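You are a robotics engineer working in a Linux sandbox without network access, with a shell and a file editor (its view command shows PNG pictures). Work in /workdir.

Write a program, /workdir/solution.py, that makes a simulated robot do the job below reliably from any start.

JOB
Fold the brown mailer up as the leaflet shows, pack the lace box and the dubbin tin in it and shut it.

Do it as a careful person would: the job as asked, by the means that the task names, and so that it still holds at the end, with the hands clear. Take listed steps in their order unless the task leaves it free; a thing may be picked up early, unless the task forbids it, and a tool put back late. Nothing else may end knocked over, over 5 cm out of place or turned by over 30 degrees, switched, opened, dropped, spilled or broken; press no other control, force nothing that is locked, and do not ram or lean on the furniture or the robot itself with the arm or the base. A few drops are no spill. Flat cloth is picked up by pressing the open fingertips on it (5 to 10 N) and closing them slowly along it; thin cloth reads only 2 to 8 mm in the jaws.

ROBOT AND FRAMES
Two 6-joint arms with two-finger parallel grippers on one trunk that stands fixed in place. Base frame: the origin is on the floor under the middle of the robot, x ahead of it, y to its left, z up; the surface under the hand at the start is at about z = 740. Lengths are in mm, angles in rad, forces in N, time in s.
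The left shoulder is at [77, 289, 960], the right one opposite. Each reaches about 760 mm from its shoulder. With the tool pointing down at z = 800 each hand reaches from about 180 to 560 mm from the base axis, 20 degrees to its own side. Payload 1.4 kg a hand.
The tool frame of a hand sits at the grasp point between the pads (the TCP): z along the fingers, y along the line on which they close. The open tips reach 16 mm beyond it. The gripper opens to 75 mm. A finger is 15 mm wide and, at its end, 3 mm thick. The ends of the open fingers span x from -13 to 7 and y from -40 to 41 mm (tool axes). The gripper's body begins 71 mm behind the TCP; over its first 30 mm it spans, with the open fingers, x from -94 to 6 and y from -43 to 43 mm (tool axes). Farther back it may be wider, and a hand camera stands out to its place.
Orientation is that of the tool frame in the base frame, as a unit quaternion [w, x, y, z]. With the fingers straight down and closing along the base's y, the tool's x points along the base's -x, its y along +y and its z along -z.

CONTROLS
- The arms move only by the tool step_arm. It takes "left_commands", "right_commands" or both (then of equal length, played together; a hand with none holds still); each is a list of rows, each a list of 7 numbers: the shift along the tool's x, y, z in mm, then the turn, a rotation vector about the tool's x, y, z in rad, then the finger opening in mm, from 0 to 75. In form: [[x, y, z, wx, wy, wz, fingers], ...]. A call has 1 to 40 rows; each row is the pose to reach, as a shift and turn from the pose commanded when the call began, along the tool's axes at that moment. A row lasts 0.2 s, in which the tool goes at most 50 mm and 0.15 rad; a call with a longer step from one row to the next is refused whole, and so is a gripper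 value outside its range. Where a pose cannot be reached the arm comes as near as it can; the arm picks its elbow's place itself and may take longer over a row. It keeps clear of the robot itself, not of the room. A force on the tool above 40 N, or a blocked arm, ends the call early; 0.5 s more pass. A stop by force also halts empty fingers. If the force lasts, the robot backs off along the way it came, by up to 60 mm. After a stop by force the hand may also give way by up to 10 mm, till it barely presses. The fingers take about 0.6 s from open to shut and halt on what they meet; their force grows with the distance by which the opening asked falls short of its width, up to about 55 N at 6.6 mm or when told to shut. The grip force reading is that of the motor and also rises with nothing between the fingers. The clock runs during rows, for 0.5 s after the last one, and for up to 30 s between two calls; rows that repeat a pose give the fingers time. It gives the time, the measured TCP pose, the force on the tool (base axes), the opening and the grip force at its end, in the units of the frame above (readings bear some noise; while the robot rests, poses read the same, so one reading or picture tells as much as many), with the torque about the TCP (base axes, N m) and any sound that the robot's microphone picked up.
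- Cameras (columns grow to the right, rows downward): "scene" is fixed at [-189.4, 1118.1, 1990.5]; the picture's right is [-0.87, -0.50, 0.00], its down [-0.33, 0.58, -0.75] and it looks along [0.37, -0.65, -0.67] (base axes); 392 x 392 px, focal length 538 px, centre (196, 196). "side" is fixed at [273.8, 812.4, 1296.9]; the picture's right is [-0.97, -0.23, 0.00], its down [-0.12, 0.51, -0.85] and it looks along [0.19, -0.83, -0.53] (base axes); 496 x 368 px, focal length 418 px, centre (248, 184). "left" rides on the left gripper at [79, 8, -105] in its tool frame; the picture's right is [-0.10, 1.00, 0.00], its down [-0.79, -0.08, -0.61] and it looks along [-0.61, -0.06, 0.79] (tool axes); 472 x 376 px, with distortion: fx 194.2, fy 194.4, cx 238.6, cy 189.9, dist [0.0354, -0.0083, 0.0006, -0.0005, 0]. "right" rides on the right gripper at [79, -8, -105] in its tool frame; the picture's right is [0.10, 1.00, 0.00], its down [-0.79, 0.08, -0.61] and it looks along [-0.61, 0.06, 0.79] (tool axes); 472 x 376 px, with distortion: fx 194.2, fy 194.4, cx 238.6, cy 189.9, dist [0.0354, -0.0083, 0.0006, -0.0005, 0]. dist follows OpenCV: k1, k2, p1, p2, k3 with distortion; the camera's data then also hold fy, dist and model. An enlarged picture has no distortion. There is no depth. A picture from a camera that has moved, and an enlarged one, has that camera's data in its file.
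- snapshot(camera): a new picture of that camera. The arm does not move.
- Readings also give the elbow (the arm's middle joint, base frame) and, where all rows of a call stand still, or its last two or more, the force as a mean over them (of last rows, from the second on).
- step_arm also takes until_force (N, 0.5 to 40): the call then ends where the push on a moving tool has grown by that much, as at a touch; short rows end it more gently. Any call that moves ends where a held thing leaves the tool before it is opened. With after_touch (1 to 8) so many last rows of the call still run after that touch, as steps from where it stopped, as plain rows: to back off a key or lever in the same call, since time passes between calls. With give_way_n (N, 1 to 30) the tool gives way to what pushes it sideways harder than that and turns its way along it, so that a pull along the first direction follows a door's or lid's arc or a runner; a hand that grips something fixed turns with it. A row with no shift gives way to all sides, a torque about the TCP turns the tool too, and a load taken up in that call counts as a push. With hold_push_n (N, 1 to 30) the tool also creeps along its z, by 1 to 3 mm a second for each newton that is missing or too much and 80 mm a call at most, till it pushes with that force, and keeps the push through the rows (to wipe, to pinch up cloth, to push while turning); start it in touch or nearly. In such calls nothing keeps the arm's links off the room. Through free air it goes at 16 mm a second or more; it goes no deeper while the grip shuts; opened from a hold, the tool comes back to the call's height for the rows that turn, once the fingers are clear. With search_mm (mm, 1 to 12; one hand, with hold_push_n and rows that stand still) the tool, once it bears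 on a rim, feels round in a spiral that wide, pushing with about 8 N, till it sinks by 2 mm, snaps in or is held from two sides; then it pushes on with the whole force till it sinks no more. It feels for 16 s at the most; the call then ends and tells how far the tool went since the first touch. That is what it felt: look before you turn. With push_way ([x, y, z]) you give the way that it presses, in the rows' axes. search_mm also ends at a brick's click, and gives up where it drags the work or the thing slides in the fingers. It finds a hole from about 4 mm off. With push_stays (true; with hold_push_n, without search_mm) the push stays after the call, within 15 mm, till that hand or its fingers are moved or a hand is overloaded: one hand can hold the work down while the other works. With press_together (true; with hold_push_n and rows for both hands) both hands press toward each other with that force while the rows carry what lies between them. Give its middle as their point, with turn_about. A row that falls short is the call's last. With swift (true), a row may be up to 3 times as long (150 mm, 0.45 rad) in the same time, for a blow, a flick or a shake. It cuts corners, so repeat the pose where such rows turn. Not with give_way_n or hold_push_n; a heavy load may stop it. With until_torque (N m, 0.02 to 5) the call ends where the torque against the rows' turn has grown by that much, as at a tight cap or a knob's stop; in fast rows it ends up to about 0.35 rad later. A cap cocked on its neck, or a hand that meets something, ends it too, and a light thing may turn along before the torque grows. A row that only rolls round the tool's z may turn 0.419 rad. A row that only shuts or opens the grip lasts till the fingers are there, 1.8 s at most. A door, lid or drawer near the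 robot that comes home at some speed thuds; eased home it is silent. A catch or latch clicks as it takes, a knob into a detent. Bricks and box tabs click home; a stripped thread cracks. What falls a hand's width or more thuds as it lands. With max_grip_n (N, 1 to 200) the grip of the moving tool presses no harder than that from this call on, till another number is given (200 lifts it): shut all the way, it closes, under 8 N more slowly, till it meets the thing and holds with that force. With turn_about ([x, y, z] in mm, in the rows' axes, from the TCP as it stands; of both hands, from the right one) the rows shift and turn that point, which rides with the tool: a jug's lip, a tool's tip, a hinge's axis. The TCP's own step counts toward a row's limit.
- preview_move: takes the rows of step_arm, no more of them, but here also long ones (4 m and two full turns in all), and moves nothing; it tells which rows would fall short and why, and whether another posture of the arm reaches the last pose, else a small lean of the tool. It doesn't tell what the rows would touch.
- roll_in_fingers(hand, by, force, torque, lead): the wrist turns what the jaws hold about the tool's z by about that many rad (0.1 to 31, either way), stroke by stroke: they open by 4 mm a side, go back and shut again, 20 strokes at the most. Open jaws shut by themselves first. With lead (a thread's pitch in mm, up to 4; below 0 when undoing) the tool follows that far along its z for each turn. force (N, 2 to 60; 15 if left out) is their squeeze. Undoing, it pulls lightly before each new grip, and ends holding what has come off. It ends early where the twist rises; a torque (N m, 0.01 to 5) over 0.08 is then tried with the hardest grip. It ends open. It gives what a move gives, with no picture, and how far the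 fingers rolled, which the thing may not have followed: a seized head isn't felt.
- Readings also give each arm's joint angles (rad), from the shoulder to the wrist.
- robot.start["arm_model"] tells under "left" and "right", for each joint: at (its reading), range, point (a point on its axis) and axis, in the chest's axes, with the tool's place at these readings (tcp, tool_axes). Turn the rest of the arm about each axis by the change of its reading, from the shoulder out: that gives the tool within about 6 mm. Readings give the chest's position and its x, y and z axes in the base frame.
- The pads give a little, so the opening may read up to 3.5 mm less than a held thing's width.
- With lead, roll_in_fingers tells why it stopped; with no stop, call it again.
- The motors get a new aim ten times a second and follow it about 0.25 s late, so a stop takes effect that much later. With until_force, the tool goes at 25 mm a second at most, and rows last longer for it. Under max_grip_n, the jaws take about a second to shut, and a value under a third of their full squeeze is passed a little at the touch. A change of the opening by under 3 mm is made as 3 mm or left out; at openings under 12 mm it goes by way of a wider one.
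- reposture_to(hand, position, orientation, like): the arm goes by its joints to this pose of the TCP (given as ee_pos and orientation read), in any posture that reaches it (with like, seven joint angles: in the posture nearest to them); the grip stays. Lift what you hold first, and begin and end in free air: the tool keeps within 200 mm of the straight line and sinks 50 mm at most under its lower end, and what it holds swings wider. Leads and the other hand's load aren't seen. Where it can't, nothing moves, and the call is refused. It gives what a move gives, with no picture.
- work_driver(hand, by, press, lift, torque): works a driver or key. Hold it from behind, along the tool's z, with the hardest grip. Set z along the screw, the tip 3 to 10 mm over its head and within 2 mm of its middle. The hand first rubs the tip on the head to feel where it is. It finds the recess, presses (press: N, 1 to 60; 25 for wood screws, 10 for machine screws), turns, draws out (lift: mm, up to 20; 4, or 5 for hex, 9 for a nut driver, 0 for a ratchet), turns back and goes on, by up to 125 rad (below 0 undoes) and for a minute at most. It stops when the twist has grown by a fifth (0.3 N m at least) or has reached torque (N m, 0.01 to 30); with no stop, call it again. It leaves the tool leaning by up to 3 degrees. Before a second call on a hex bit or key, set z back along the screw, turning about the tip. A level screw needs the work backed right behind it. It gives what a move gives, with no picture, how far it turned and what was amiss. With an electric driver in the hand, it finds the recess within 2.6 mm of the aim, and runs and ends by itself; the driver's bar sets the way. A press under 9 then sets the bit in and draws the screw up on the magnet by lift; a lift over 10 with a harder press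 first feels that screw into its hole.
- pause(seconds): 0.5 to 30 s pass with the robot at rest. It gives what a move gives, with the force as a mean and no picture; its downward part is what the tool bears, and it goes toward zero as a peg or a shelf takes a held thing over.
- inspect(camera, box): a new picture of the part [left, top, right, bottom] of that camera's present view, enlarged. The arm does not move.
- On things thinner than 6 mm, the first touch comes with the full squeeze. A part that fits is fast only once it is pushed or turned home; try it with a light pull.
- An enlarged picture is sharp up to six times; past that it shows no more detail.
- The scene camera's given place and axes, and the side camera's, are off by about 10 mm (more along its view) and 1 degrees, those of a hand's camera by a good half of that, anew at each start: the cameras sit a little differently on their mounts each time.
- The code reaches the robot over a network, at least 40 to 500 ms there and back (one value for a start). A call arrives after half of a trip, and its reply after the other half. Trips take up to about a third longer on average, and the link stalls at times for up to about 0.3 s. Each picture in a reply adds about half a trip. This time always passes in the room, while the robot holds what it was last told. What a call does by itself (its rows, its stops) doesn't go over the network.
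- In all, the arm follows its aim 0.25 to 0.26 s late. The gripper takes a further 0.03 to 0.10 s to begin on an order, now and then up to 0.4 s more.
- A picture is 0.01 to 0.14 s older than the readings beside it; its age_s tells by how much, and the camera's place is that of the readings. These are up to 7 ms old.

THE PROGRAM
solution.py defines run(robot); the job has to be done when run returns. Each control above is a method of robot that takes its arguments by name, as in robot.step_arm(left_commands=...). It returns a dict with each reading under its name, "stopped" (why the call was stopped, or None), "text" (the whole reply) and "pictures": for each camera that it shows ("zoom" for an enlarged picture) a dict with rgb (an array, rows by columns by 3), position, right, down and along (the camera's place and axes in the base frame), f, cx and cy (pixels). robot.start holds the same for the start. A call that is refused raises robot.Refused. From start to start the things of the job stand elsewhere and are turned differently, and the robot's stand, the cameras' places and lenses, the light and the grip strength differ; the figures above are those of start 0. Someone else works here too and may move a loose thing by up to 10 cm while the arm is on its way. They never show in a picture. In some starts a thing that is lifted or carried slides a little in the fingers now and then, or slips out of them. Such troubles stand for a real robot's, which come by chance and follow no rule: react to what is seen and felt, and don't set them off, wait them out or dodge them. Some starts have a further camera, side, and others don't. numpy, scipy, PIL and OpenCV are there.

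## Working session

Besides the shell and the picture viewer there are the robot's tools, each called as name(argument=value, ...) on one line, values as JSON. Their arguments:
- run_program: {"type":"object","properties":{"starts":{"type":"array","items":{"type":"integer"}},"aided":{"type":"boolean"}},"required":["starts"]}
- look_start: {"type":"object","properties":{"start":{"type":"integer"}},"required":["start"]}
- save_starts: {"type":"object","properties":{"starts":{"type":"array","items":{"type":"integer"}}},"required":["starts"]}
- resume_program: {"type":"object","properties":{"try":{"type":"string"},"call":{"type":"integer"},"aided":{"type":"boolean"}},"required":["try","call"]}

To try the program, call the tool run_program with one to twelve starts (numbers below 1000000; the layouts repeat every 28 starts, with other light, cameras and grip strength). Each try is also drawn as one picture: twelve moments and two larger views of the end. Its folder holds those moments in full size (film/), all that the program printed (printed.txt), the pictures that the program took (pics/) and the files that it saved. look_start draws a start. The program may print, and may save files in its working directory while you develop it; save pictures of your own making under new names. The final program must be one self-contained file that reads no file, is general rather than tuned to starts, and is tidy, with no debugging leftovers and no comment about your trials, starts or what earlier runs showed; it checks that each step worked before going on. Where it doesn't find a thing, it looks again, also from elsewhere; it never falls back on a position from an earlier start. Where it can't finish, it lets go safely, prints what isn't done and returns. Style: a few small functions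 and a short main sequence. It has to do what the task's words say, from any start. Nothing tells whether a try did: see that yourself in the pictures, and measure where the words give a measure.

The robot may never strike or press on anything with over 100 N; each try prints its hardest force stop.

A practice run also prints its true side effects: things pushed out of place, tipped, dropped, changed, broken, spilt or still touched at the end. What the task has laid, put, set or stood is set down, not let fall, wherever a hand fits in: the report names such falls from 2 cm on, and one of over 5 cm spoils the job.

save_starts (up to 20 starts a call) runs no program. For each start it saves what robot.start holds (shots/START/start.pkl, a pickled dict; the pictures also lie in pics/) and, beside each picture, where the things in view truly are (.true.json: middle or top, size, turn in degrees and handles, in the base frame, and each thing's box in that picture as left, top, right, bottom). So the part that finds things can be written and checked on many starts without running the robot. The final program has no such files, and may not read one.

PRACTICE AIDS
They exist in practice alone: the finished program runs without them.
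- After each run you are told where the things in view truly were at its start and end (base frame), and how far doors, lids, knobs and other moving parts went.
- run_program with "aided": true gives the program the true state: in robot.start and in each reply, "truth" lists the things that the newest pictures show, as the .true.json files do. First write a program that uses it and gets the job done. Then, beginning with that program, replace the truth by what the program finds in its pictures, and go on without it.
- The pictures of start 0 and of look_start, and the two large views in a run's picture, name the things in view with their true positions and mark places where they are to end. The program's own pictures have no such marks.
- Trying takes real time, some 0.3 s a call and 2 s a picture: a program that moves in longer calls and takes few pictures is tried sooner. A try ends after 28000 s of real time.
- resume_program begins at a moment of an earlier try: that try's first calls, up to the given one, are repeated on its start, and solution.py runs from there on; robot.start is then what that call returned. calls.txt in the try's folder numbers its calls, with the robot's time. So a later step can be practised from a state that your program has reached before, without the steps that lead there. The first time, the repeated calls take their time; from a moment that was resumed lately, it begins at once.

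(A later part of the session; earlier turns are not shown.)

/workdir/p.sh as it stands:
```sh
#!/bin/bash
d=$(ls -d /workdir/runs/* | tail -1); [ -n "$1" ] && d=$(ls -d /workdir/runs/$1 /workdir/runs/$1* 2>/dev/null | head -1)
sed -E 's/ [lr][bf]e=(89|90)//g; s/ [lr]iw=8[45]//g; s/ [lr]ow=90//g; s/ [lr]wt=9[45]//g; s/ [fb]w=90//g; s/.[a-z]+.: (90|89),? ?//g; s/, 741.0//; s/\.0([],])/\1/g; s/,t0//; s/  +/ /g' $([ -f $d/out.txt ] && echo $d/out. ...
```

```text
truly, at the start (base frame, mm): brown mailer middle [381.0, 172.0, 741.0], turned -103.0 degrees; lace box middle [343.0, -178.0, 748.0], turned -90.0 degrees; brown mailer inside top [385.0, 172.0, 743.0], turned -103.0 degrees; dubbin tin middle [571.0, 560.0, 749.0], turned 59.0 degrees; brown mailer right inner wall middle [335.0, -21.0, 741.0], turned to 0.0 degrees (shut 90.0, open 0.0); brown mailer right wall top middle [343.0, 12.0, 741.0], turned to 0.0 degrees (shut 90.0, open 0.0); brown mailer right front ear middle [267.0, 75.0, 741.0], turned to -0.0 degrees (shut 90.0, open 0.0); brown mailer right outer wall middle [351.0, 46.0, 741.0], turned to -0.0 degrees (shut 90.0, open 0.0); brown mailer right back ear middle [440.0, 34.0, 741.0], turned to 0.0 degrees (shut 90.0, open 0.0); brown mailer front wall middle [294.0, 193.0, 741.0], turned to 0.0 degrees (shut 90.0, open 0.0); brown mailer right lid wing middle [531.0, 23.0, 741.0], turned to 0.0 degrees (shut 90.0, open 0.0); brown mailer back wall middle [470.0, 151.0, 741.0], turned to -0.0 degrees (shut 90.0, open 0.0); brown mailer left front ear middle [323.0, 311.0, 741.0], turned to -0.0 degrees (shut 90.0, open 0.0); brown mailer lid middle [556.0, 131.0, 741.0], turned to -0.0 degrees (shut 90.0, open 0.0); brown mailer left inner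 wall middle [427.0, 366.0, 741.0], turned to 0.0 degrees (shut 90.0, open 0.0); brown mailer left outer wall middle [411.0, 299.0, 741.0], turned to -0.0 degrees (shut 90.0, open 0.0)
truly, at the end (base frame, mm): brown mailer middle [379.0, 11.0, 741.0], turned -90.0 degrees; lace box middle [386.0, -11.0, 751.0], turned -89.0 degrees; brown mailer inside top [383.0, 11.0, 743.0], turned -90.0 degrees; dubbin tin middle [381.0, 62.0, 752.0], turned -3.0 degrees; brown mailer right wall top middle [380.0, -84.0, 804.0], turned to 94.5 degrees (shut 90.0, open 0.0); brown mailer left wall top middle [378.0, 106.0, 804.0], turned to 94.0 degrees (shut 90.0, open 0.0); brown mailer right outer wall middle [380.0, -88.0, 773.0], turned to 89.6 degrees (shut 90.0, open 0.0); brown mailer right front ear middle [347.0, -84.0, 772.0], turned to 89.5 degrees (shut 90.0, open 0.0); brown mailer left front ear middle [345.0, 106.0, 772.0], turned to 89.5 degrees (shut 90.0, open 0.0); brown mailer left outer wall middle [378.0, 109.0, 773.0], turned to 89.6 degrees (shut 90.0, open 0.0); brown mailer right inner wall middle [380.0, -80.0, 773.0], turned to 84.9 degrees (shut 90.0, open 0.0); brown mailer right lid wing middle [380.0, -75.0, 779.0], turned to 93.5 degrees (shut 90.0, open 0.0); brown mailer left lid wing middle [379.0, 98.0, 779.0], turned to 89.6 degrees (shut 90.0, open 0.0); brown mailer left inner wall middle [378.0, 102.0, 773.0], turned to 85.3 degrees (shut 90.0, open 0.0); brown mailer right back ear middle [412.0, -84.0, 771.0], turned to 89.5 degrees (shut 90.0, open 0.0); brown mailer left back ear middle [410.0, 106.0, 771.0], turned to 89.5 degrees (shut 90.0, open 0.0)
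truly, parts that move: brown mailer right inner wall turns from 90 (shut) to 0 (open) degrees: 0 at the start, -0.3 to 106.1 on the way, 84.9 at the end; brown mailer right wall top turns from 90 (shut) to 0 (open) degrees: 0 at the start, -0.4 to 99.3 on the way, 94.5 at the end; brown mailer right front ear turns from 90 (shut) to 0 (open) degrees: -0 at the start, -69.7 to 151.6 on the way, 89.5 at the end; brown mailer right outer wall turns from 90 (shut) to 0 (open) degrees: -0 at the start, -0 to 90.4 on the way, 89.6 at the end; brown mailer right back ear turns from 90 (shut) to 0 (open) degrees: 0 at the start, -67.1 to 148.6 on the way, 89.5 at the end; brown mailer front wall turns from 90 (shut) to 0 (open) degrees: 0 at the start, 0 to 158.4 on the way, 89.2 at the end; brown mailer right lid wing turns from 90 (shut) to 0 (open) degrees: 0 at the start, -1.9 to 161.5 on the way, 93.5 at the end; brown mailer back wall turns from 90 (shut) to 0 (open) degrees: -0 at the start, -0 to 157.6 on the way, 91.1 at the end
off #572 [-18.6 -59.5 142.8] F [-0.1 -0.3  0.5] g70 M[380.0, 11.0, 741.0],-90.0,t0 bw=91 fw=89 l=91 lbe=90 lfe=90 liw=85 llw=90 low=90 lwt=94 rlw=94 r
  survey [377.1   5.2] -90.9 [('lid', 88), ('tuck', 86)] 0.04 #576 M[379.0, 11.0, 741.0],-90.0,t0 lbe=90 lfe=90 liw=85 llw=90 low=90 lwt=94 rbe=90 rfe
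END 576 993 lac[386.0, -11.0, 751.0],-89.0,t0 inM[22.  7.  8.] dub[381.0, 62.0, 752.0],-3.0,t0 inM[-51.   2.   9.]

start 27: the program ran to its end; ended at 1020 s after 593 calls; force stops 0; side effects: none; picture: runs/065_start27/film.png
truly, at the start (base frame, mm): brown mailer middle [283.0, 152.0, 741.0], turned -101.0 degrees; lace box middle [264.0, -181.0, 748.0], turned -121.0 degrees; brown mailer inside top [287.0, 151.0, 743.0], turned -101.0 degrees; dubbin tin middle [347.0, 457.0, 749.0], turned 129.0 degrees; brown mailer right wall top middle [252.0, -10.0, 741.0], turned to 0.0 degrees (shut 90.0, open 0.0); brown mailer right outer wall middle [259.0, 24.0, 741.0], turned to -0.0 degrees (shut 90.0, open 0.0); brown mailer right inner wall middle [245.0, -44.0, 741.0], turned to 0.0 degrees (shut 90.0, open 0.0); brown mailer right back ear middle [348.0, 16.0, 741.0], turned to 0.0 degrees (shut 90.0, open 0.0); brown mailer right front ear middle [173.0, 50.0, 741.0], turned to -0.0 degrees (shut 90.0, open 0.0); brown mailer right lid wing middle [439.0, 9.0, 741.0], turned to 0.0 degrees (shut 90.0, open 0.0); brown mailer back wall middle [372.0, 135.0, 741.0], turned to -0.0 degrees (shut 90.0, open 0.0); brown mailer front wall middle [195.0, 169.0, 741.0], turned to 0.0 degrees (shut 90.0, open 0.0); brown mailer left outer wall middle [308.0, 280.0, 741.0], turned to -0.0 degrees (shut 90.0, open 0.0); brown mailer left wall top middle [315.0, 314.0, 741.0], turned to 0.0 degrees (shut 90.0, open 0.0); brown mailer left front ear middle [219.0, 288.0, 741.0], turned to -0.0 degrees (shut 90.0, open 0.0); brown mailer left inner wall middle [321.0, 347.0, 741.0], turned to 0.0 degrees (shut 90.0, open 0.0)
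truly, at the end (base frame, mm): brown mailer middle [392.0, 0.0, 741.0], turned -90.0 degrees; lace box middle [398.0, -24.0, 751.0], turned -91.0 degrees; brown mailer inside top [396.0, 0.0, 743.0], turned -90.0 degrees; dubbin tin middle [395.0, 49.0, 752.0], turned 8.0 degrees; brown mailer right wall top middle [391.0, -95.0, 805.0], turned to 90.0 degrees (shut 90.0, open 0.0); brown mailer left wall top middle [393.0, 95.0, 804.0], turned to 91.2 degrees (shut 90.0, open 0.0); brown mailer right outer wall middle [391.0, -99.0, 773.0], turned to 89.6 degrees (shut 90.0, open 0.0); brown mailer right front ear middle [358.0, -95.0, 772.0], turned to 89.5 degrees (shut 90.0, open 0.0); brown mailer left front ear middle [360.0, 95.0, 772.0], turned to 89.5 degrees (shut 90.0, open 0.0); brown mailer right inner wall middle [391.0, -92.0, 774.0], turned to 89.4 degrees (shut 90.0, open 0.0); brown mailer left outer wall middle [393.0, 98.0, 773.0], turned to 89.6 degrees (shut 90.0, open 0.0); brown mailer right lid wing middle [392.0, -85.0, 779.0], turned to 94.3 degrees (shut 90.0, open 0.0); brown mailer left lid wing middle [394.0, 86.0, 779.0], turned to 91.6 degrees (shut 90.0, open 0.0); brown mailer left inner wall middle [393.0, 91.0, 773.0], turned to 88.1 degrees (shut 90.0, open 0.0); brown mailer right back ear middle [424.0, -96.0, 771.0], turned to 89.5 degrees (shut 90.0, open 0.0); brown mailer left back ear middle [425.0, 95.0, 771.0], turned to 89.5 degrees (shut 90.0, open 0.0)
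truly, parts that move: brown mailer right wall top turns from 90 (shut) to 0 (open) degrees: 0 at the start, -0.7 to 95.6 on the way, 90 at the end; brown mailer right outer wall turns from 90 (shut) to 0 (open) degrees: -0 at the start, -0 to 90.5 on the way, 89.6 at the end; brown mailer right inner wall turns from 90 (shut) to 0 (open) degrees: 0 at the start, -0.1 to 109.6 on the way, 89.4 at the end; brown mailer right back ear turns from 90 (shut) to 0 (open) degrees: 0 at the start, -29.1 to 147.3 on the way, 89.5 at the end; brown mailer right front ear turns from 90 (shut) to 0 (open) degrees: -0 at the start, -70.6 to 154 on the way, 89.5 at the end; brown mailer right lid wing turns from 90 (shut) to 0 (open) degrees: 0 at the start, -0.6 to 162.5 on the way, 94.3 at the end; brown mailer back wall turns from 90 (shut) to 0 (open) degrees: -0 at the start, -0 to 147.3 on the way, 90.9 at the end; brown mailer front wall turns from 90 (shut) to 0 (open) degrees: 0 at the start, 0 to 158.7 on the way, 89.3 at the end
off #589 [-18.  -59.3 145.1] F [0.6 0.2 0.7] g70 M[392.0, 0.0, 741.0],-90.0,t0 bw=91 fw=89 l=91 lbe=90 lfe=90 liw=88 llw=92 low=90 lwt=91 rlw=94 rwt=9
  survey [373.   -6.1] -91.0 [('lid', 88), ('tuck', 87)] 0.05 #593 M[392.0, 0.0, 741.0],-90.0,t0 lbe=90 lfe=90 liw=88 llw=92 low=90 lwt=91 rbe=90 rfe=
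END 593 1019 lac[398.0, -24.0, 751.0],-91.0,t0 inM[24.  6.  8.] dub[395.0, 49.0, 752.0],8.0,t0 inM[-49.   3.   9.]
```

```bash
cd /workdir
for s in 15 16 17; do echo "--- $s"; ./p.sh 065_start$s | sed -n '/== shut/,$p' | cut -c1-170 | head -48; done
```

```text
--- 15
== shut 552 1057 cpu 30
Traceback (most recent call last):
 File "solution.py", line 1557, in run
 File "solution.py", line 1605, in main
 File "solution.py", line 1468, in shut
 File "solution.py", line 728, in hold
<run_path>.Failed: the mailer could not be pinned to the table

--- 16
== shut 548 1175 cpu 32
Traceback (most recent call last):
 File "solution.py", line 1557, in run
 File "solution.py", line 1605, in main
 File "solution.py", line 1468, in shut
 File "solution.py", line 728, in hold
<run_path>.Failed: the mailer could not be pinned to the table

--- 17
== shut 612 1332 cpu 35
lid -20 #628 [ 50.2 97.5 143. ] F [ 0.5 -3.2 -0. ] g0 M[383, -6],-89 bw=91 l=-15 liw=86 llw=88 lwt=93 rlw=94 tf=58
lid 0 #629 [ 50.4 66.4 148.7] F [ 1. -1.8 0.1] g0 M[383, -6],-89 bw=91 liw=86 llw=88 lwt=93 rlw=94 tf=58
lid 15 #630 [ 50.6 42.8 147.7] F [-0.8 -2.4 0.2] g0 M[383, -6],-89 bw=91 l=16 liw=86 llw=88 lwt=93 rlw=94 tf=58
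lid 30 #631 [ 50.5 22. 141.6] F [-0.1 -4.1 -0.4] g0 M[382, -6],-89 l=30 liw=86 llw=88 lwt=93 rlw=94 tf=58
lid 45 #632 [ 49.3 2. 128. ] F [-0.2 -3.2 -0.1] g0 M[382, -6],-90 l=44 liw=86 llw=89 lwt=93 rlw=94 tf=58
lid 60 #633 [ 48.8 -13.8 111.1] F [ 0.4 -2.6 -1.2] g0 M[382, -6],-90 l=59 liw=86 llw=89 lwt=93 rlw=94 tf=58
let go #634 [130.5 20.9 154.8] F [0.2 1.7 0.9] g0 M[382, -6],-90 bw=91 l=26 liw=86 llw=89 lwt=93 rlw=94
lead lag[2.2 0.6 4.5] #638 [-33.7 -7.7 152.8] F [-2.3 1.4 -0.4] g75 M[382, -6],-90 bw=91 l=35 liw=86 llw=89 lwt=93 rlw=94 tf=67
lead lag[2.2 0.6 4.5] #639 [-36.3 -23. 122.6] F [ 1.4 -0.3 -1.1] g75 M[382, -6],-90 bw=91 l=49 liw=86 llw=89 lwt=93 rlw=94 tf=71
lead lag[3.3 0.4 1.7] #641 [-35. -24.3 112.5] F [ 0.5 1. -1.5] g69 M[382, -6],-90 bw=91 l=51 liw=86 llw=89 lwt=93 rlw=94 tf=79
lead lag[ 7.3 -0.4 3.9] #644 [-32.7 -25.4 107.5] F [-1.3 3.8 -1.1] g57 M[382, -6],-90 bw=91 l=53 liw=86 llw=89 lwt=93 rlw=94 tf=90
lead lag[ 9.6 -0.6 5.7] #646 [-33.1 -24.5 104.3] F [-0.4 3.9 -2.1] g43 M[382, -6],-89 bw=91 l=57 liw=86 llw=89 lwt=93 rlw=94 tf=102
turned #649 [-32.3 -8. 104.5] F [ -1.7 3.5 -11.7] g43 M[382, -6],-89 bw=89 fw=89 l=63 liw=86 llw=89 lwt=93 rlw=94 tf=98
press 80 0 #651 [-31.9 -16.5 81.4] F [ 1.2 -1.3 -1.9] g70 M[382, -6],-89 bw=91 fw=89 l=78 liw=86 llw=89 lwt=93 rlw=94 tf=59
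press 90 3 #652 [-25.5 -19.6 70.4] F [ 1.6 2.1 -9.5] g70 M[382, -6],-89 bw=91 l=86 liw=86 llw=89 lwt=93 rlw=94 tf=46
press 90 12 #653 [-24.8 -20.8 68.5] F [ 1.1 3.2 -17.8] g71 M[382, -6],-89 bw=91 fw=91 l=87 liw=86 llw=89 lwt=93 rlw=94 tf=41
off #654 [-16.5 -59.7 143. ] F [0.7 0.1 1.9] g70 M[382, -6],-89 bw=91 fw=91 l=53 liw=86 llw=89 lwt=93 rlw=94 tf=52
 survey [372.9 2.4] -88.6 [('lid', 56), ('tuck', 67)] 0.03 #658 M[382, -7],-89 liw=86 llw=89 lwt=93 rlw=94
lead lag[0.3 0.3 3.3] #674 [-35. -6.6 150.1] F [0. 0.1 0.8] g75 M[382, -7],-89 bw=91 fw=91 l=53 liw=86 llw=89 lwt=93 rlw=94 tf=52
lead lag[0.3 0.3 3.3] #675 [-34.4 -23.4 120.1] F [ 1.4 -1.1 -0.1] g75 M[382, -7],-89 bw=91 fw=91 l=57 liw=86 llw=89 lwt=93 rlw=94 tf=52
lead lag[2.1 1.6 2. ] #677 [-32.7 -24.8 110.3] F [ 0.6 0.8 -0.6] g69 M[382, -7],-89 bw=91 fw=91 l=60 liw=86 llw=89 lwt=93 rlw=94 tf=61
lead lag[11.9 6.8 6.3] #680 [-31.2 -26.3 106.4] F [-1.7 4.6 -1. ] g56 M[382, -7],-89 fw=91 l=62 liw=86 llw=89 lwt=93 rlw=94 tf=72
lead lag[14. 10. 11.4] #683 [-31. -24.1 105.3] F [-2.7 3.6 -2. ] g44 M[382, -7],-89 bw=88 fw=91 l=63 liw=86 llw=89 lwt=93 rlw=94 tf=88
lead lag[14. 10. 11.4] #684 [-33.1 -27.1 96.4] F [ 0.2 2.8 -2.6] g44 M[382, -7],-89 bw=88 fw=91 l=69 liw=86 llw=89 lwt=93 rlw=94 tf=90
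lead lag[14. 10. 11.4] #685 [-31.7 -31.8 84.6] F [-1. 5.8 -6.4] g44 M[382, -7],-89 bw=88 fw=91 l=76 liw=86 llw=89 lwt=93 rlw=94 tf=85
turned #686 [-31.8 -21.6 90.7] F [-2. 1.8 -0.9] g43 M[382, -7],-89 fw=91 l=74 liw=86 llw=89 lwt=93 rlw=94 tf=64
press 80 0 #688 [-29.4 -19.8 79.1] F [ 1.8 -0.4 -0.9] g71 M[382, -7],-89 bw=91 fw=91 l=81 liw=86 llw=89 lwt=93 rlw=94 tf=59
press 90 3 #689 [-24.8 -22.6 69.8] F [ 2.3 3.6 -10.7] g70 M[382, -7],-89 bw=91 fw=91 l=87 liw=86 llw=89 lwt=93 rlw=94 tf=46
press 90 12 #690 [-23.8 -23.1 68.6] F [ 1.2 6. -21.5] g70 M[382, -7],-89 bw=91 fw=91 l=87 liw=86 llw=89 lwt=93 rlw=94 tf=38
off #691 [-18.4 -60.2 142. ] F [0.5 0.4 0.6] g70 M[382, -7],-89 bw=91 fw=91 l=54 liw=86 llw=89 lwt=93 rlw=94 tf=50
 survey [373.8 0.7] -88.2 [('lid', 57), ('tuck', 45)] 0.04 #695 M[382, -8],-89 liw=86 llw=89 lwt=93 rlw=94
Traceback (most recent call last):
 File "solution.py", line 1557, in run
 File "solution.py", line 1605, in main
 File "solution.py", line 1468, in shut
 File "solution.py", line 728, in hold
<run_path>.Failed: the mailer could not be pinned to the table
```

```bash
cd /workdir && ./p.sh 065_start0 | sed -n '/== lock_sides/,$p' | cut -c1-150 | head -75
```

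```text
== lock_sides 345 655 cpu 26
 seen #356 [371. 10.9] -90.6 {} | true M[373, 4],-92 bw=79 fw=84 l=-39 lbe=85 lfe=86 rbe=84 rfe=87
 arc 18 [221.6 -16.8 13.8] [-10.9 2.1 -1.1]
 arc 36 [215.4 -15.2 31.2] [-11.1 0.3 -3.8]
 arc 54 [204.5 -15.4 45.1] [-8.4 0.2 -5.6]
 seen #365 [370.8 16.5] -90.4 {'ri': 9} | true M[373, 9],-92 bw=79 fw=84 l=-39 lbe=85 lfe=86 rbe=84 rfe=87 riw=12 rwt=-1
nudge #367 [ 71.9 -60.5 46.3] F [ 0.7 2.2 -0.6] g0 M[373, 9],-92 bw=79 fw=89 l=-39 lbe=85 lfe=86 rbe=84 rfe=87 riw=12 rwt=-1
nudged #368 [170.4 -87.9 109.7] F [-0. -0. -0.4] g0 M[373, 9],-92 bw=79 fw=89 l=-39 lbe=85 lfe=86 rbe=84 rfe=87 riw=12 rwt=-1
nudge #370 [122.7 100.9 120.5] F [-0.5 -1.5 1.1] g0 M[373, 9],-92 bw=79 fw=89 l=-40 lbe=85 lfe=86 rbe=84 rfe=87 tf=7
nudged #371 [189.4 135.5 132.1] F [0.5 0.9 0.6] g0 M[373, 9],-92 bw=79 fw=89 l=-40 lbe=85 lfe=86 rbe=84 rfe=87
side up #375 [127. -9.3 87.1] F [-1. -0.4 0.3] g40 M[374, 9],-92 bw=79 fw=89 lbe=85 lfe=86 rbe=84 rfe=88 riw=21 row=66 rwt=7
jaw 100 85 lag[-0.9 0.5 1.6] #377 [99.2 -9.8 84.7] F [-1. 0.5 0.4] g40 M[374, 9],-92 bw=79 fw=89 lbe=85 lfe=86 rbe=88 riw=18 row=86 rwt=5
jaw 88 82 lag[-0.9 0.5 1.6] #378 [ 89.4 -10.8 81.3] F [-2.9 1.1 -1.7] g40 M[374, 9],-92 bw=79 fw=89 lbe=85 lfe=86 riw=22 rwt=10
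jaw 80 75 lag[-0.9 0.5 1.6] #379 [ 80.7 -10.6 74.1] F [-2.9 0.1 -4.8] g40 M[374, 9],-92 bw=79 fw=89 lbe=85 lfe=86 rbe=91 riw=30 rwt=32
jaw 76 66 lag[-0.9 0.5 1.6] #380 [76.3 -9.9 66.2] F [-2.6 0.2 -5.4] g40 M[374, 9],-92 bw=79 fw=89 lbe=85 lfe=86 rbe=94 riw=30 rwt=59
jaw 73 58 lag[ 2.5 -0.5 -1.1] #383 [72.1 -7.9 59.5] F [ 1.4 -0.9 -4.2] g40 M[374, 9],-92 bw=80 fw=89 lbe=85 lfe=86 rbe=95 riw=34 row=89 rwt=74
jaw 71 51 lag[ 3.2 -1.9 -3.2] #385 [70. -8.1 52.7] F [ 0.3 -0.6 -4.9] g37 M[374, 9],-92 bw=81 fw=89 lbe=85 lfe=86 rbe=95 riw=50 rwt=72
jaw 71 43 lag[ 3.2 -1.9 -3.2] #386 [69.5 -8.5 42.9] F [-0.6 -1. -3.4] g33 M[374, 9],-92 bw=81 fw=89 lbe=85 lfe=86 rbe=93 riw=69 rwt=70
jaw 73 34 lag[ 3.2 -1.9 -3.2] #387 [71.2 -9.7 33.7] F [ 1.2 0.1 -1.7] g28 M[374, 9],-92 bw=81 fw=89 lbe=85 lfe=86 riw=81 row=88 rwt=70
jaw 72 26 lag[ 8.3 -2.9 -2.5] #390 [72.2 -8.9 25.6] F [ 2.6 -0.6 1. ] g34 M[374, 9],-92 bw=81 fw=89 lbe=85 lfe=86 riw=87 row=89 rwt=69
jaw 70 19 lag[ 8.3 -2.9 -2.5] #391 [71.6 -9.8 19.4] F [ 0.4 0.5 -1.6] g36 M[374, 9],-92 bw=81 fw=89 lbe=85 lfe=86 riw=91 row=89 rwt=68
pinched #392 [ 95.8 -10.6 17.9] F [-0.8 0.1 7.9] g8 M[374, 8, 742],-91 bw=82 fw=89 lbe=85 lfe=86 riw=111 rwt=69
grip 200 #393 [93.9 -9.8 18.8] F [ -0.7 1.5 -20.9] g8 M[373, 8],-92 bw=83 fw=89 lbe=85 lfe=86 riw=111 rwt=69
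grip 26 #394 [94.3 -9.8 18.9] F [ -1.1 2.4 -23.1] g9 M[373, 8],-92 bw=83 fw=89 lbe=85 lfe=86 riw=111 rwt=69
grip 19 #395 [94.3 -8.6 17.9] F [ 0.3 0.1 -19.3] g9 M[373, 8],-92 bw=83 fw=89 lbe=85 lfe=86 riw=110 rwt=70
grip 13 #396 [94.7 -9.5 15.7] F [ 1.1 -1.1 -11.8] g9 M[373, 8],-92 bw=83 fw=89 lbe=85 lfe=86 riw=110 rwt=70
press 0 #401 [72.6 0.6 65.9] F [ 0.2 -0.4 -3.3] g0 M[373, 8],-92 bw=83 fw=89 lbe=85 lfe=86 rbe=88 rfe=87 riw=75 row=50 rwt=43
press 10 #402 [72.5 2.1 64.9] F [ 2.3 -2. -8.5] g0 M[373, 8],-92 bw=83 fw=89 lbe=85 lfe=86 rfe=87 riw=76 row=50 rwt=43
press 20 #403 [72.4 1.2 63.9] F [ 4.2 -2.4 -14.4] g0 M[373, 8],-92 bw=84 fw=89 lbe=85 lfe=86 rbe=91 rfe=87 riw=80 row=51 rwt=39
press 25 #404 [72.6 0.4 63.4] F [ 3.7 -2.4 -18.4] g0 M[373, 8],-92 bw=84 fw=89 lbe=85 lfe=86 rbe=92 rfe=87 riw=82 row=51 rwt=38
press 29 #405 [72.1 -0. 62.8] F [ 5.7 -2.7 -20. ] g0 M[373, 8],-92 bw=85 fw=89 l=-40 lbe=85 lfe=86 rbe=92 rfe=87 riw=83 row=51 rwt=36
press 33 #406 [72.4 -0.6 61.7] F [ 4.5 -1. -23.2] g0 M[373, 8],-92 bw=86 fw=89 l=-40 lbe=85 lfe=86 rbe=93 rfe=87 row=51 rwt=36
press 37 #407 [73.3 -1.1 60. ] F [ 6.3 -2. -23.1] g0 M[373, 8],-92 bw=86 fw=89 l=-40 lbe=85 lfe=86 rbe=92 rfe=86 row=51 rwt=36
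side 0 clicks #408 [150.3 -0.9 117.4] F [1.2 1.3 0.2] g0 M[373, 8],-92 bw=87 fw=89 lbe=85 lfe=86 rbe=84 rfe=86 riw=65 row=47 rwt=39
 survey [370.4 -5.1] -90.3 [('lid', -45)] 0.04 #413 M[373, 8],-92 lbe=85 lfe=86 rbe=84 rfe=86 riw=65 row=47 rwt=39
 shows right outer [-4942 -3492 -1010]
nudge #425 [ 71.8 -59.1 45.8] F [-0.3 1. 0.6] g0 M[373, 8],-92 bw=86 l=-40 lbe=85 lfe=86 rbe=84 rfe=86 riw=65 row=47 rwt=39
nudged #426 [170.6 -89.9 108.6] F [ 0.6 1.1 -0. ] g0 M[373, 8],-92 bw=86 l=-40 lbe=85 lfe=86 rbe=84 rfe=86 riw=65 row=47 rwt=39
nudge #428 [121.3 100.2 122.6] F [ 0.2 -1.1 -0.1] g0 M[373, 7],-92 bw=86 l=-40 lbe=85 lfe=86 rbe=84 rfe=86 riw=65 row=47 rwt=39
nudged #429 [189.5 135.7 134.6] F [0.8 2. 0.5] g0 M[373, 7],-92 bw=85 l=-40 lbe=85 lfe=86 rbe=84 rfe=86 riw=65 row=47 rwt=39
side up #433 [125.4 -8.7 89. ] F [ 0.1 -0.5 -0.2] g40 M[373, 7],-92 bw=85 l=-40 lbe=85 lfe=86 rbe=84 rfe=86 riw=65 row=47 rwt=39
jaw 100 85 lag[0. 0. 0.] #434 [100.4 -10.5 83.7] F [0.1 0. 1. ] g40 M[373, 7],-92 bw=85 l=-40 lbe=85 lfe=86 rbe=84 rfe=86 riw=65 row=47 rwt=39
jaw 88 82 lag[0. 0. 0.] #435 [ 87.9 -11.8 80.1] F [-1.3 0.3 -3. ] g40 M[373, 7],-92 bw=85 l=-40 lbe=85 lfe=86 rbe=84 rfe=86 riw=65 row=47 rwt=39
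jaw 80 75 lag[0. 0. 0.] #436 [ 90.9 -11.7 66.5] F [ -9.8 3. -10.6] g40 M[373, 7],-91 bw=86 l=-40 lbe=85 lfe=86 rbe=79 rfe=86 riw=38 row=34 rwt=83
jaw 76 66 lag[-7.8 4.4 12. ] #439 [ 74.2 -10.6 66.5] F [-1.2 0.1 1.2] g40 M[373, 7],-91 bw=88 l=-40 lbe=85 lfe=86 rbe=92 rfe=92 riw=78 row=22 rwt=62
jaw 73 58 lag[-3.9 1.9 5.4] #442 [71.3 -8.7 59.3] F [ 0.7 -0.6 -2.2] g40 M[373, 7],-91 bw=88 l=-40 lbe=85 lfe=86 rbe=92 rfe=92 riw=88 row=18 rwt=63
jaw 71 51 lag[-3.9 1.9 5.4] #443 [71. -9.3 51.8] F [-0.8 -1.2 -0.6] g37 M[373, 7],-91 bw=88 l=-40 lbe=85 lfe=86 rbe=91 rfe=91 riw=92 row=16 rwt=66
jaw 71 43 lag[-1.8 1.3 2.1] #446 [70. -7.5 44.5] F [ 0.7 -0.1 -2.2] g34 M[373, 7],-91 bw=88 fw=91 l=-40 lbe=85 lfe=86 rbe=88 rfe=88 riw=93 row=13 rwt=
jaw 73 34 lag[ 0.7 -1.4 -0.4] #449 [71.7 -7.6 35.1] F [ 0.2 -0.2 -3.2] g30 M[373, 7],-91 bw=88 fw=92 l=-40 lbe=85 lfe=86 rbe=84 rfe=82 riw=93 row=6 rw
jaw 72 26 lag[ 0.7 -1.4 -0.4] #450 [72. -9.4 26.7] F [-1.4 0.3 -1.1] g33 M[373, 7],-91 bw=88 fw=92 l=-40 lbe=85 lfe=86 rbe=84 rfe=81 riw=95 row=3 rwt=
jaw 70 19 lag[ 0.7 -1.4 -0.4] #451 [70.7 -9.9 20.2] F [-1.5 0.7 -1.3] g36 M[373, 7],-91 bw=88 fw=92 l=-40 lbe=85 lfe=86 rbe=84 rfe=81 riw=95 row=1 rwt
pinched #452 [85.3 -3.7 22.9] F [5.6 0.1 2.5] g2 M[369, 0],-88 bw=87 fw=91 l=-39 lbe=85 lfe=86 rbe=84 rfe=85 riw=65 row=17 rwt=44
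grip 200 #453 [85.9 -3.3 23.1] F [ 4.9 -0.9 -23.5] g2 M[369, -1],-87 bw=87 fw=92 l=-39 lbe=85 lfe=86 rbe=84 rfe=85 riw=65 row=13 rwt=44
grip 26 #454 [86.9 -4.5 21.7] F [ 2.4 0.4 -21.7] g2 M[369, -1],-87 bw=87 fw=92 l=-39 lbe=85 lfe=86 rbe=84 rfe=85 riw=65 row=2 rwt=44
grip 19 #455 [86.2 -3.5 21.2] F [ 3.5 1.2 -19.5] g3 M[369, -1],-87 bw=87 fw=92 l=-39 lbe=85 lfe=86 rbe=84 rfe=85 riw=65 row=1 rwt=44
grip 13 #456 [87.1 -3.1 18.9] F [ 1.7 -1.2 -13.5] g3 M[369, -1],-87 bw=87 fw=92 l=-39 lbe=85 lfe=86 rbe=84 rfe=85 riw=65 row=1 rwt=44
press 0 #461 [77.1 1.2 60.8] F [ 0.7 0.1 -0.4] g0 M[369, -1],-87 bw=87 fw=91 l=-39 lbe=85 lfe=86 rbe=84 rfe=85 riw=64 row=14 rwt=42
press 10 #462 [85. -1.8 47.6] F [-0.4 -0.3 -1.6] g0 M[369, -1],-87 bw=87 fw=92 l=-39 lbe=85 lfe=86 rbe=84 rfe=81 riw=66 row=7 rwt=43
press 20 #463 [86. 0.6 46.2] F [ 2.3 -1.9 -7.8] g0 M[369, -1],-87 bw=87 fw=92 l=-39 lbe=85 lfe=86 rbe=84 rfe=80 riw=65 row=2 rwt=43
press 25 #464 [85.6 2. 45.7] F [ 3.4 -4.2 -10.7] g0 M[369, -1],-87 bw=87 fw=92 l=-39 lbe=85 lfe=86 rbe=84 rfe=80 riw=65 rwt=43
press 29 #465 [84.6 0.8 45.9] F [ 2.3 -1.7 -15.5] g0 M[369, -1],-87 bw=87 fw=92 l=-39 lbe=85 lfe=86 rbe=84 rfe=79 riw=65 rwt=43
press 33 #466 [85.8 0.2 45.6] F [ 2.4 -2. -18. ] g0 M[369, -1],-87 bw=87 fw=92 l=-39 lbe=85 lfe=86 rbe=84 rfe=79 riw=65 rwt=43
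press 37 #467 [85.6 -1.2 44.9] F [ 2.1 -1.1 -22.3] g0 M[369, -1],-87 bw=87 fw=92 l=-39 lbe=85 lfe=86 rbe=84 rfe=79 riw=65 rwt=43
side 0 clicks #468 [149.3 -0.1 117.8] F [-0. 0.7 0.4] g0 M[369, -1],-87 bw=87 fw=89 l=-39 lbe=85 lfe=86 rbe=84 rfe=74 riw=64 row=11 rwt=43
 survey [367. 9.2] -86.4 [('lid', -44)] 0.02 #473 M[369, -1],-87 lbe=85 lfe=86 rbe=84 rfe=74 riw=64 row=11 rwt=43
 shows right outer [2135 1263 179]
pinched #476 [ 30.3 -61.4 37.9] F [ 0.2 0.2 -0.1] g3 M[364, -1, 742],-87 bw=86 fw=89 l=-39 lbe=85 lfe=86 rbe=84 rfe=74 row=12
 survey [371.4 0.1] -89.1 [('back', 86), ('lid', -42), ('front', 81)] 0.04 #482 M[373, -9],-90 lbe=85 lfe=86 rbe=84 rfe=74 riw=64 row=12 rwt=43
nudge #494 [ 72.6 -61.1 46. ] F [ 0.6 1.3 -0. ] g0 M[373, -10],-90 bw=85 fw=89 l=-39 lbe=85 lfe=86 rbe=84 rfe=74 riw=64 row=12 rwt=43
nudged #495 [171.2 -89.2 109.4] F [ 0.8 -0.9 -0.3] g0 M[373, -10],-90 bw=85 fw=89 l=-39 lbe=85 lfe=86 rbe=84 rfe=74 riw=64 row=12 rwt=43
nudge #497 [121.8 118.5 134.8] F [-1.6 -6.1 -6.4] g0 M[373, -10],-90 bw=92 fw=89 l=-32 lbe=85 lfe=86 rbe=83 rfe=74 riw=64 tf=7
nudged #498 [189.2 136.5 135.7] F [ 0.6 1.7 -0. ] g0 M[373, -10],-90 fw=89 l=-34 lbe=85 lfe=86 rbe=83 rfe=74 row=12
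side up #502 [126. -9.7 87.9] F [ 0.4 -0.3 0.9] g40 M[373, -10],-90 fw=89 lbe=85 lfe=86 rbe=83 rfe=74 riw=64 row=12 rwt=43
jaw 100 85 lag[0. 0. 0.] #503 [100. -10.8 84. ] F [ 0.4 0.5 -0. ] g40 M[373, -10],-90 fw=88 lbe=85 lfe=86 rbe=83 rfe=74 riw=69 row=18 rwt=48
jaw 88 82 lag[-1.8 0.7 1.3] #505 [ 88.3 -11.1 80.7] F [-1.3 0.8 0.5] g40 M[373, -10],-90 fw=87 lbe=85 lfe=86 rbe=83 rfe=75 riw=74 row=22 rwt=53
```

```bash
cd /workdir && ls && cat b.sh && wc -l src/*.py
```

```text
__pycache__
b.sh
cache
cal2.pkl
cal41.pkl
clear.py
dev
dry.py
geo.py
hist.py
jumps.py
kit.py
last.py
lg.py
mont.py
old
ov.py
p.sh
pics
runs
shots
shots.py
solution.py
src
start0
surveys.py
t.py
t1.py
t2.py
t3.py
t4.py
t5.py
t6.py
t7.py
v
#!/bin/bash
cd /workdir; cat src/[a-w]_*.py src/dev.py $(for a in "$@"; do echo src/$a.py; done) > solution.py; python3 -m py_compile solution.py
   80 src/a_geom.py
  218 src/b_arm.py
  166 src/c_vis.py
   37 src/d_card.py
  100 src/dev.py
  173 src/e_see.py
  265 src/f_bench.py
  189 src/g_fold.py
   92 src/h_lid.py
  153 src/i_pack.py
  128 src/w_main.py
    5 src/x_all.py
   27 src/x_probe.py
 1633 total
```

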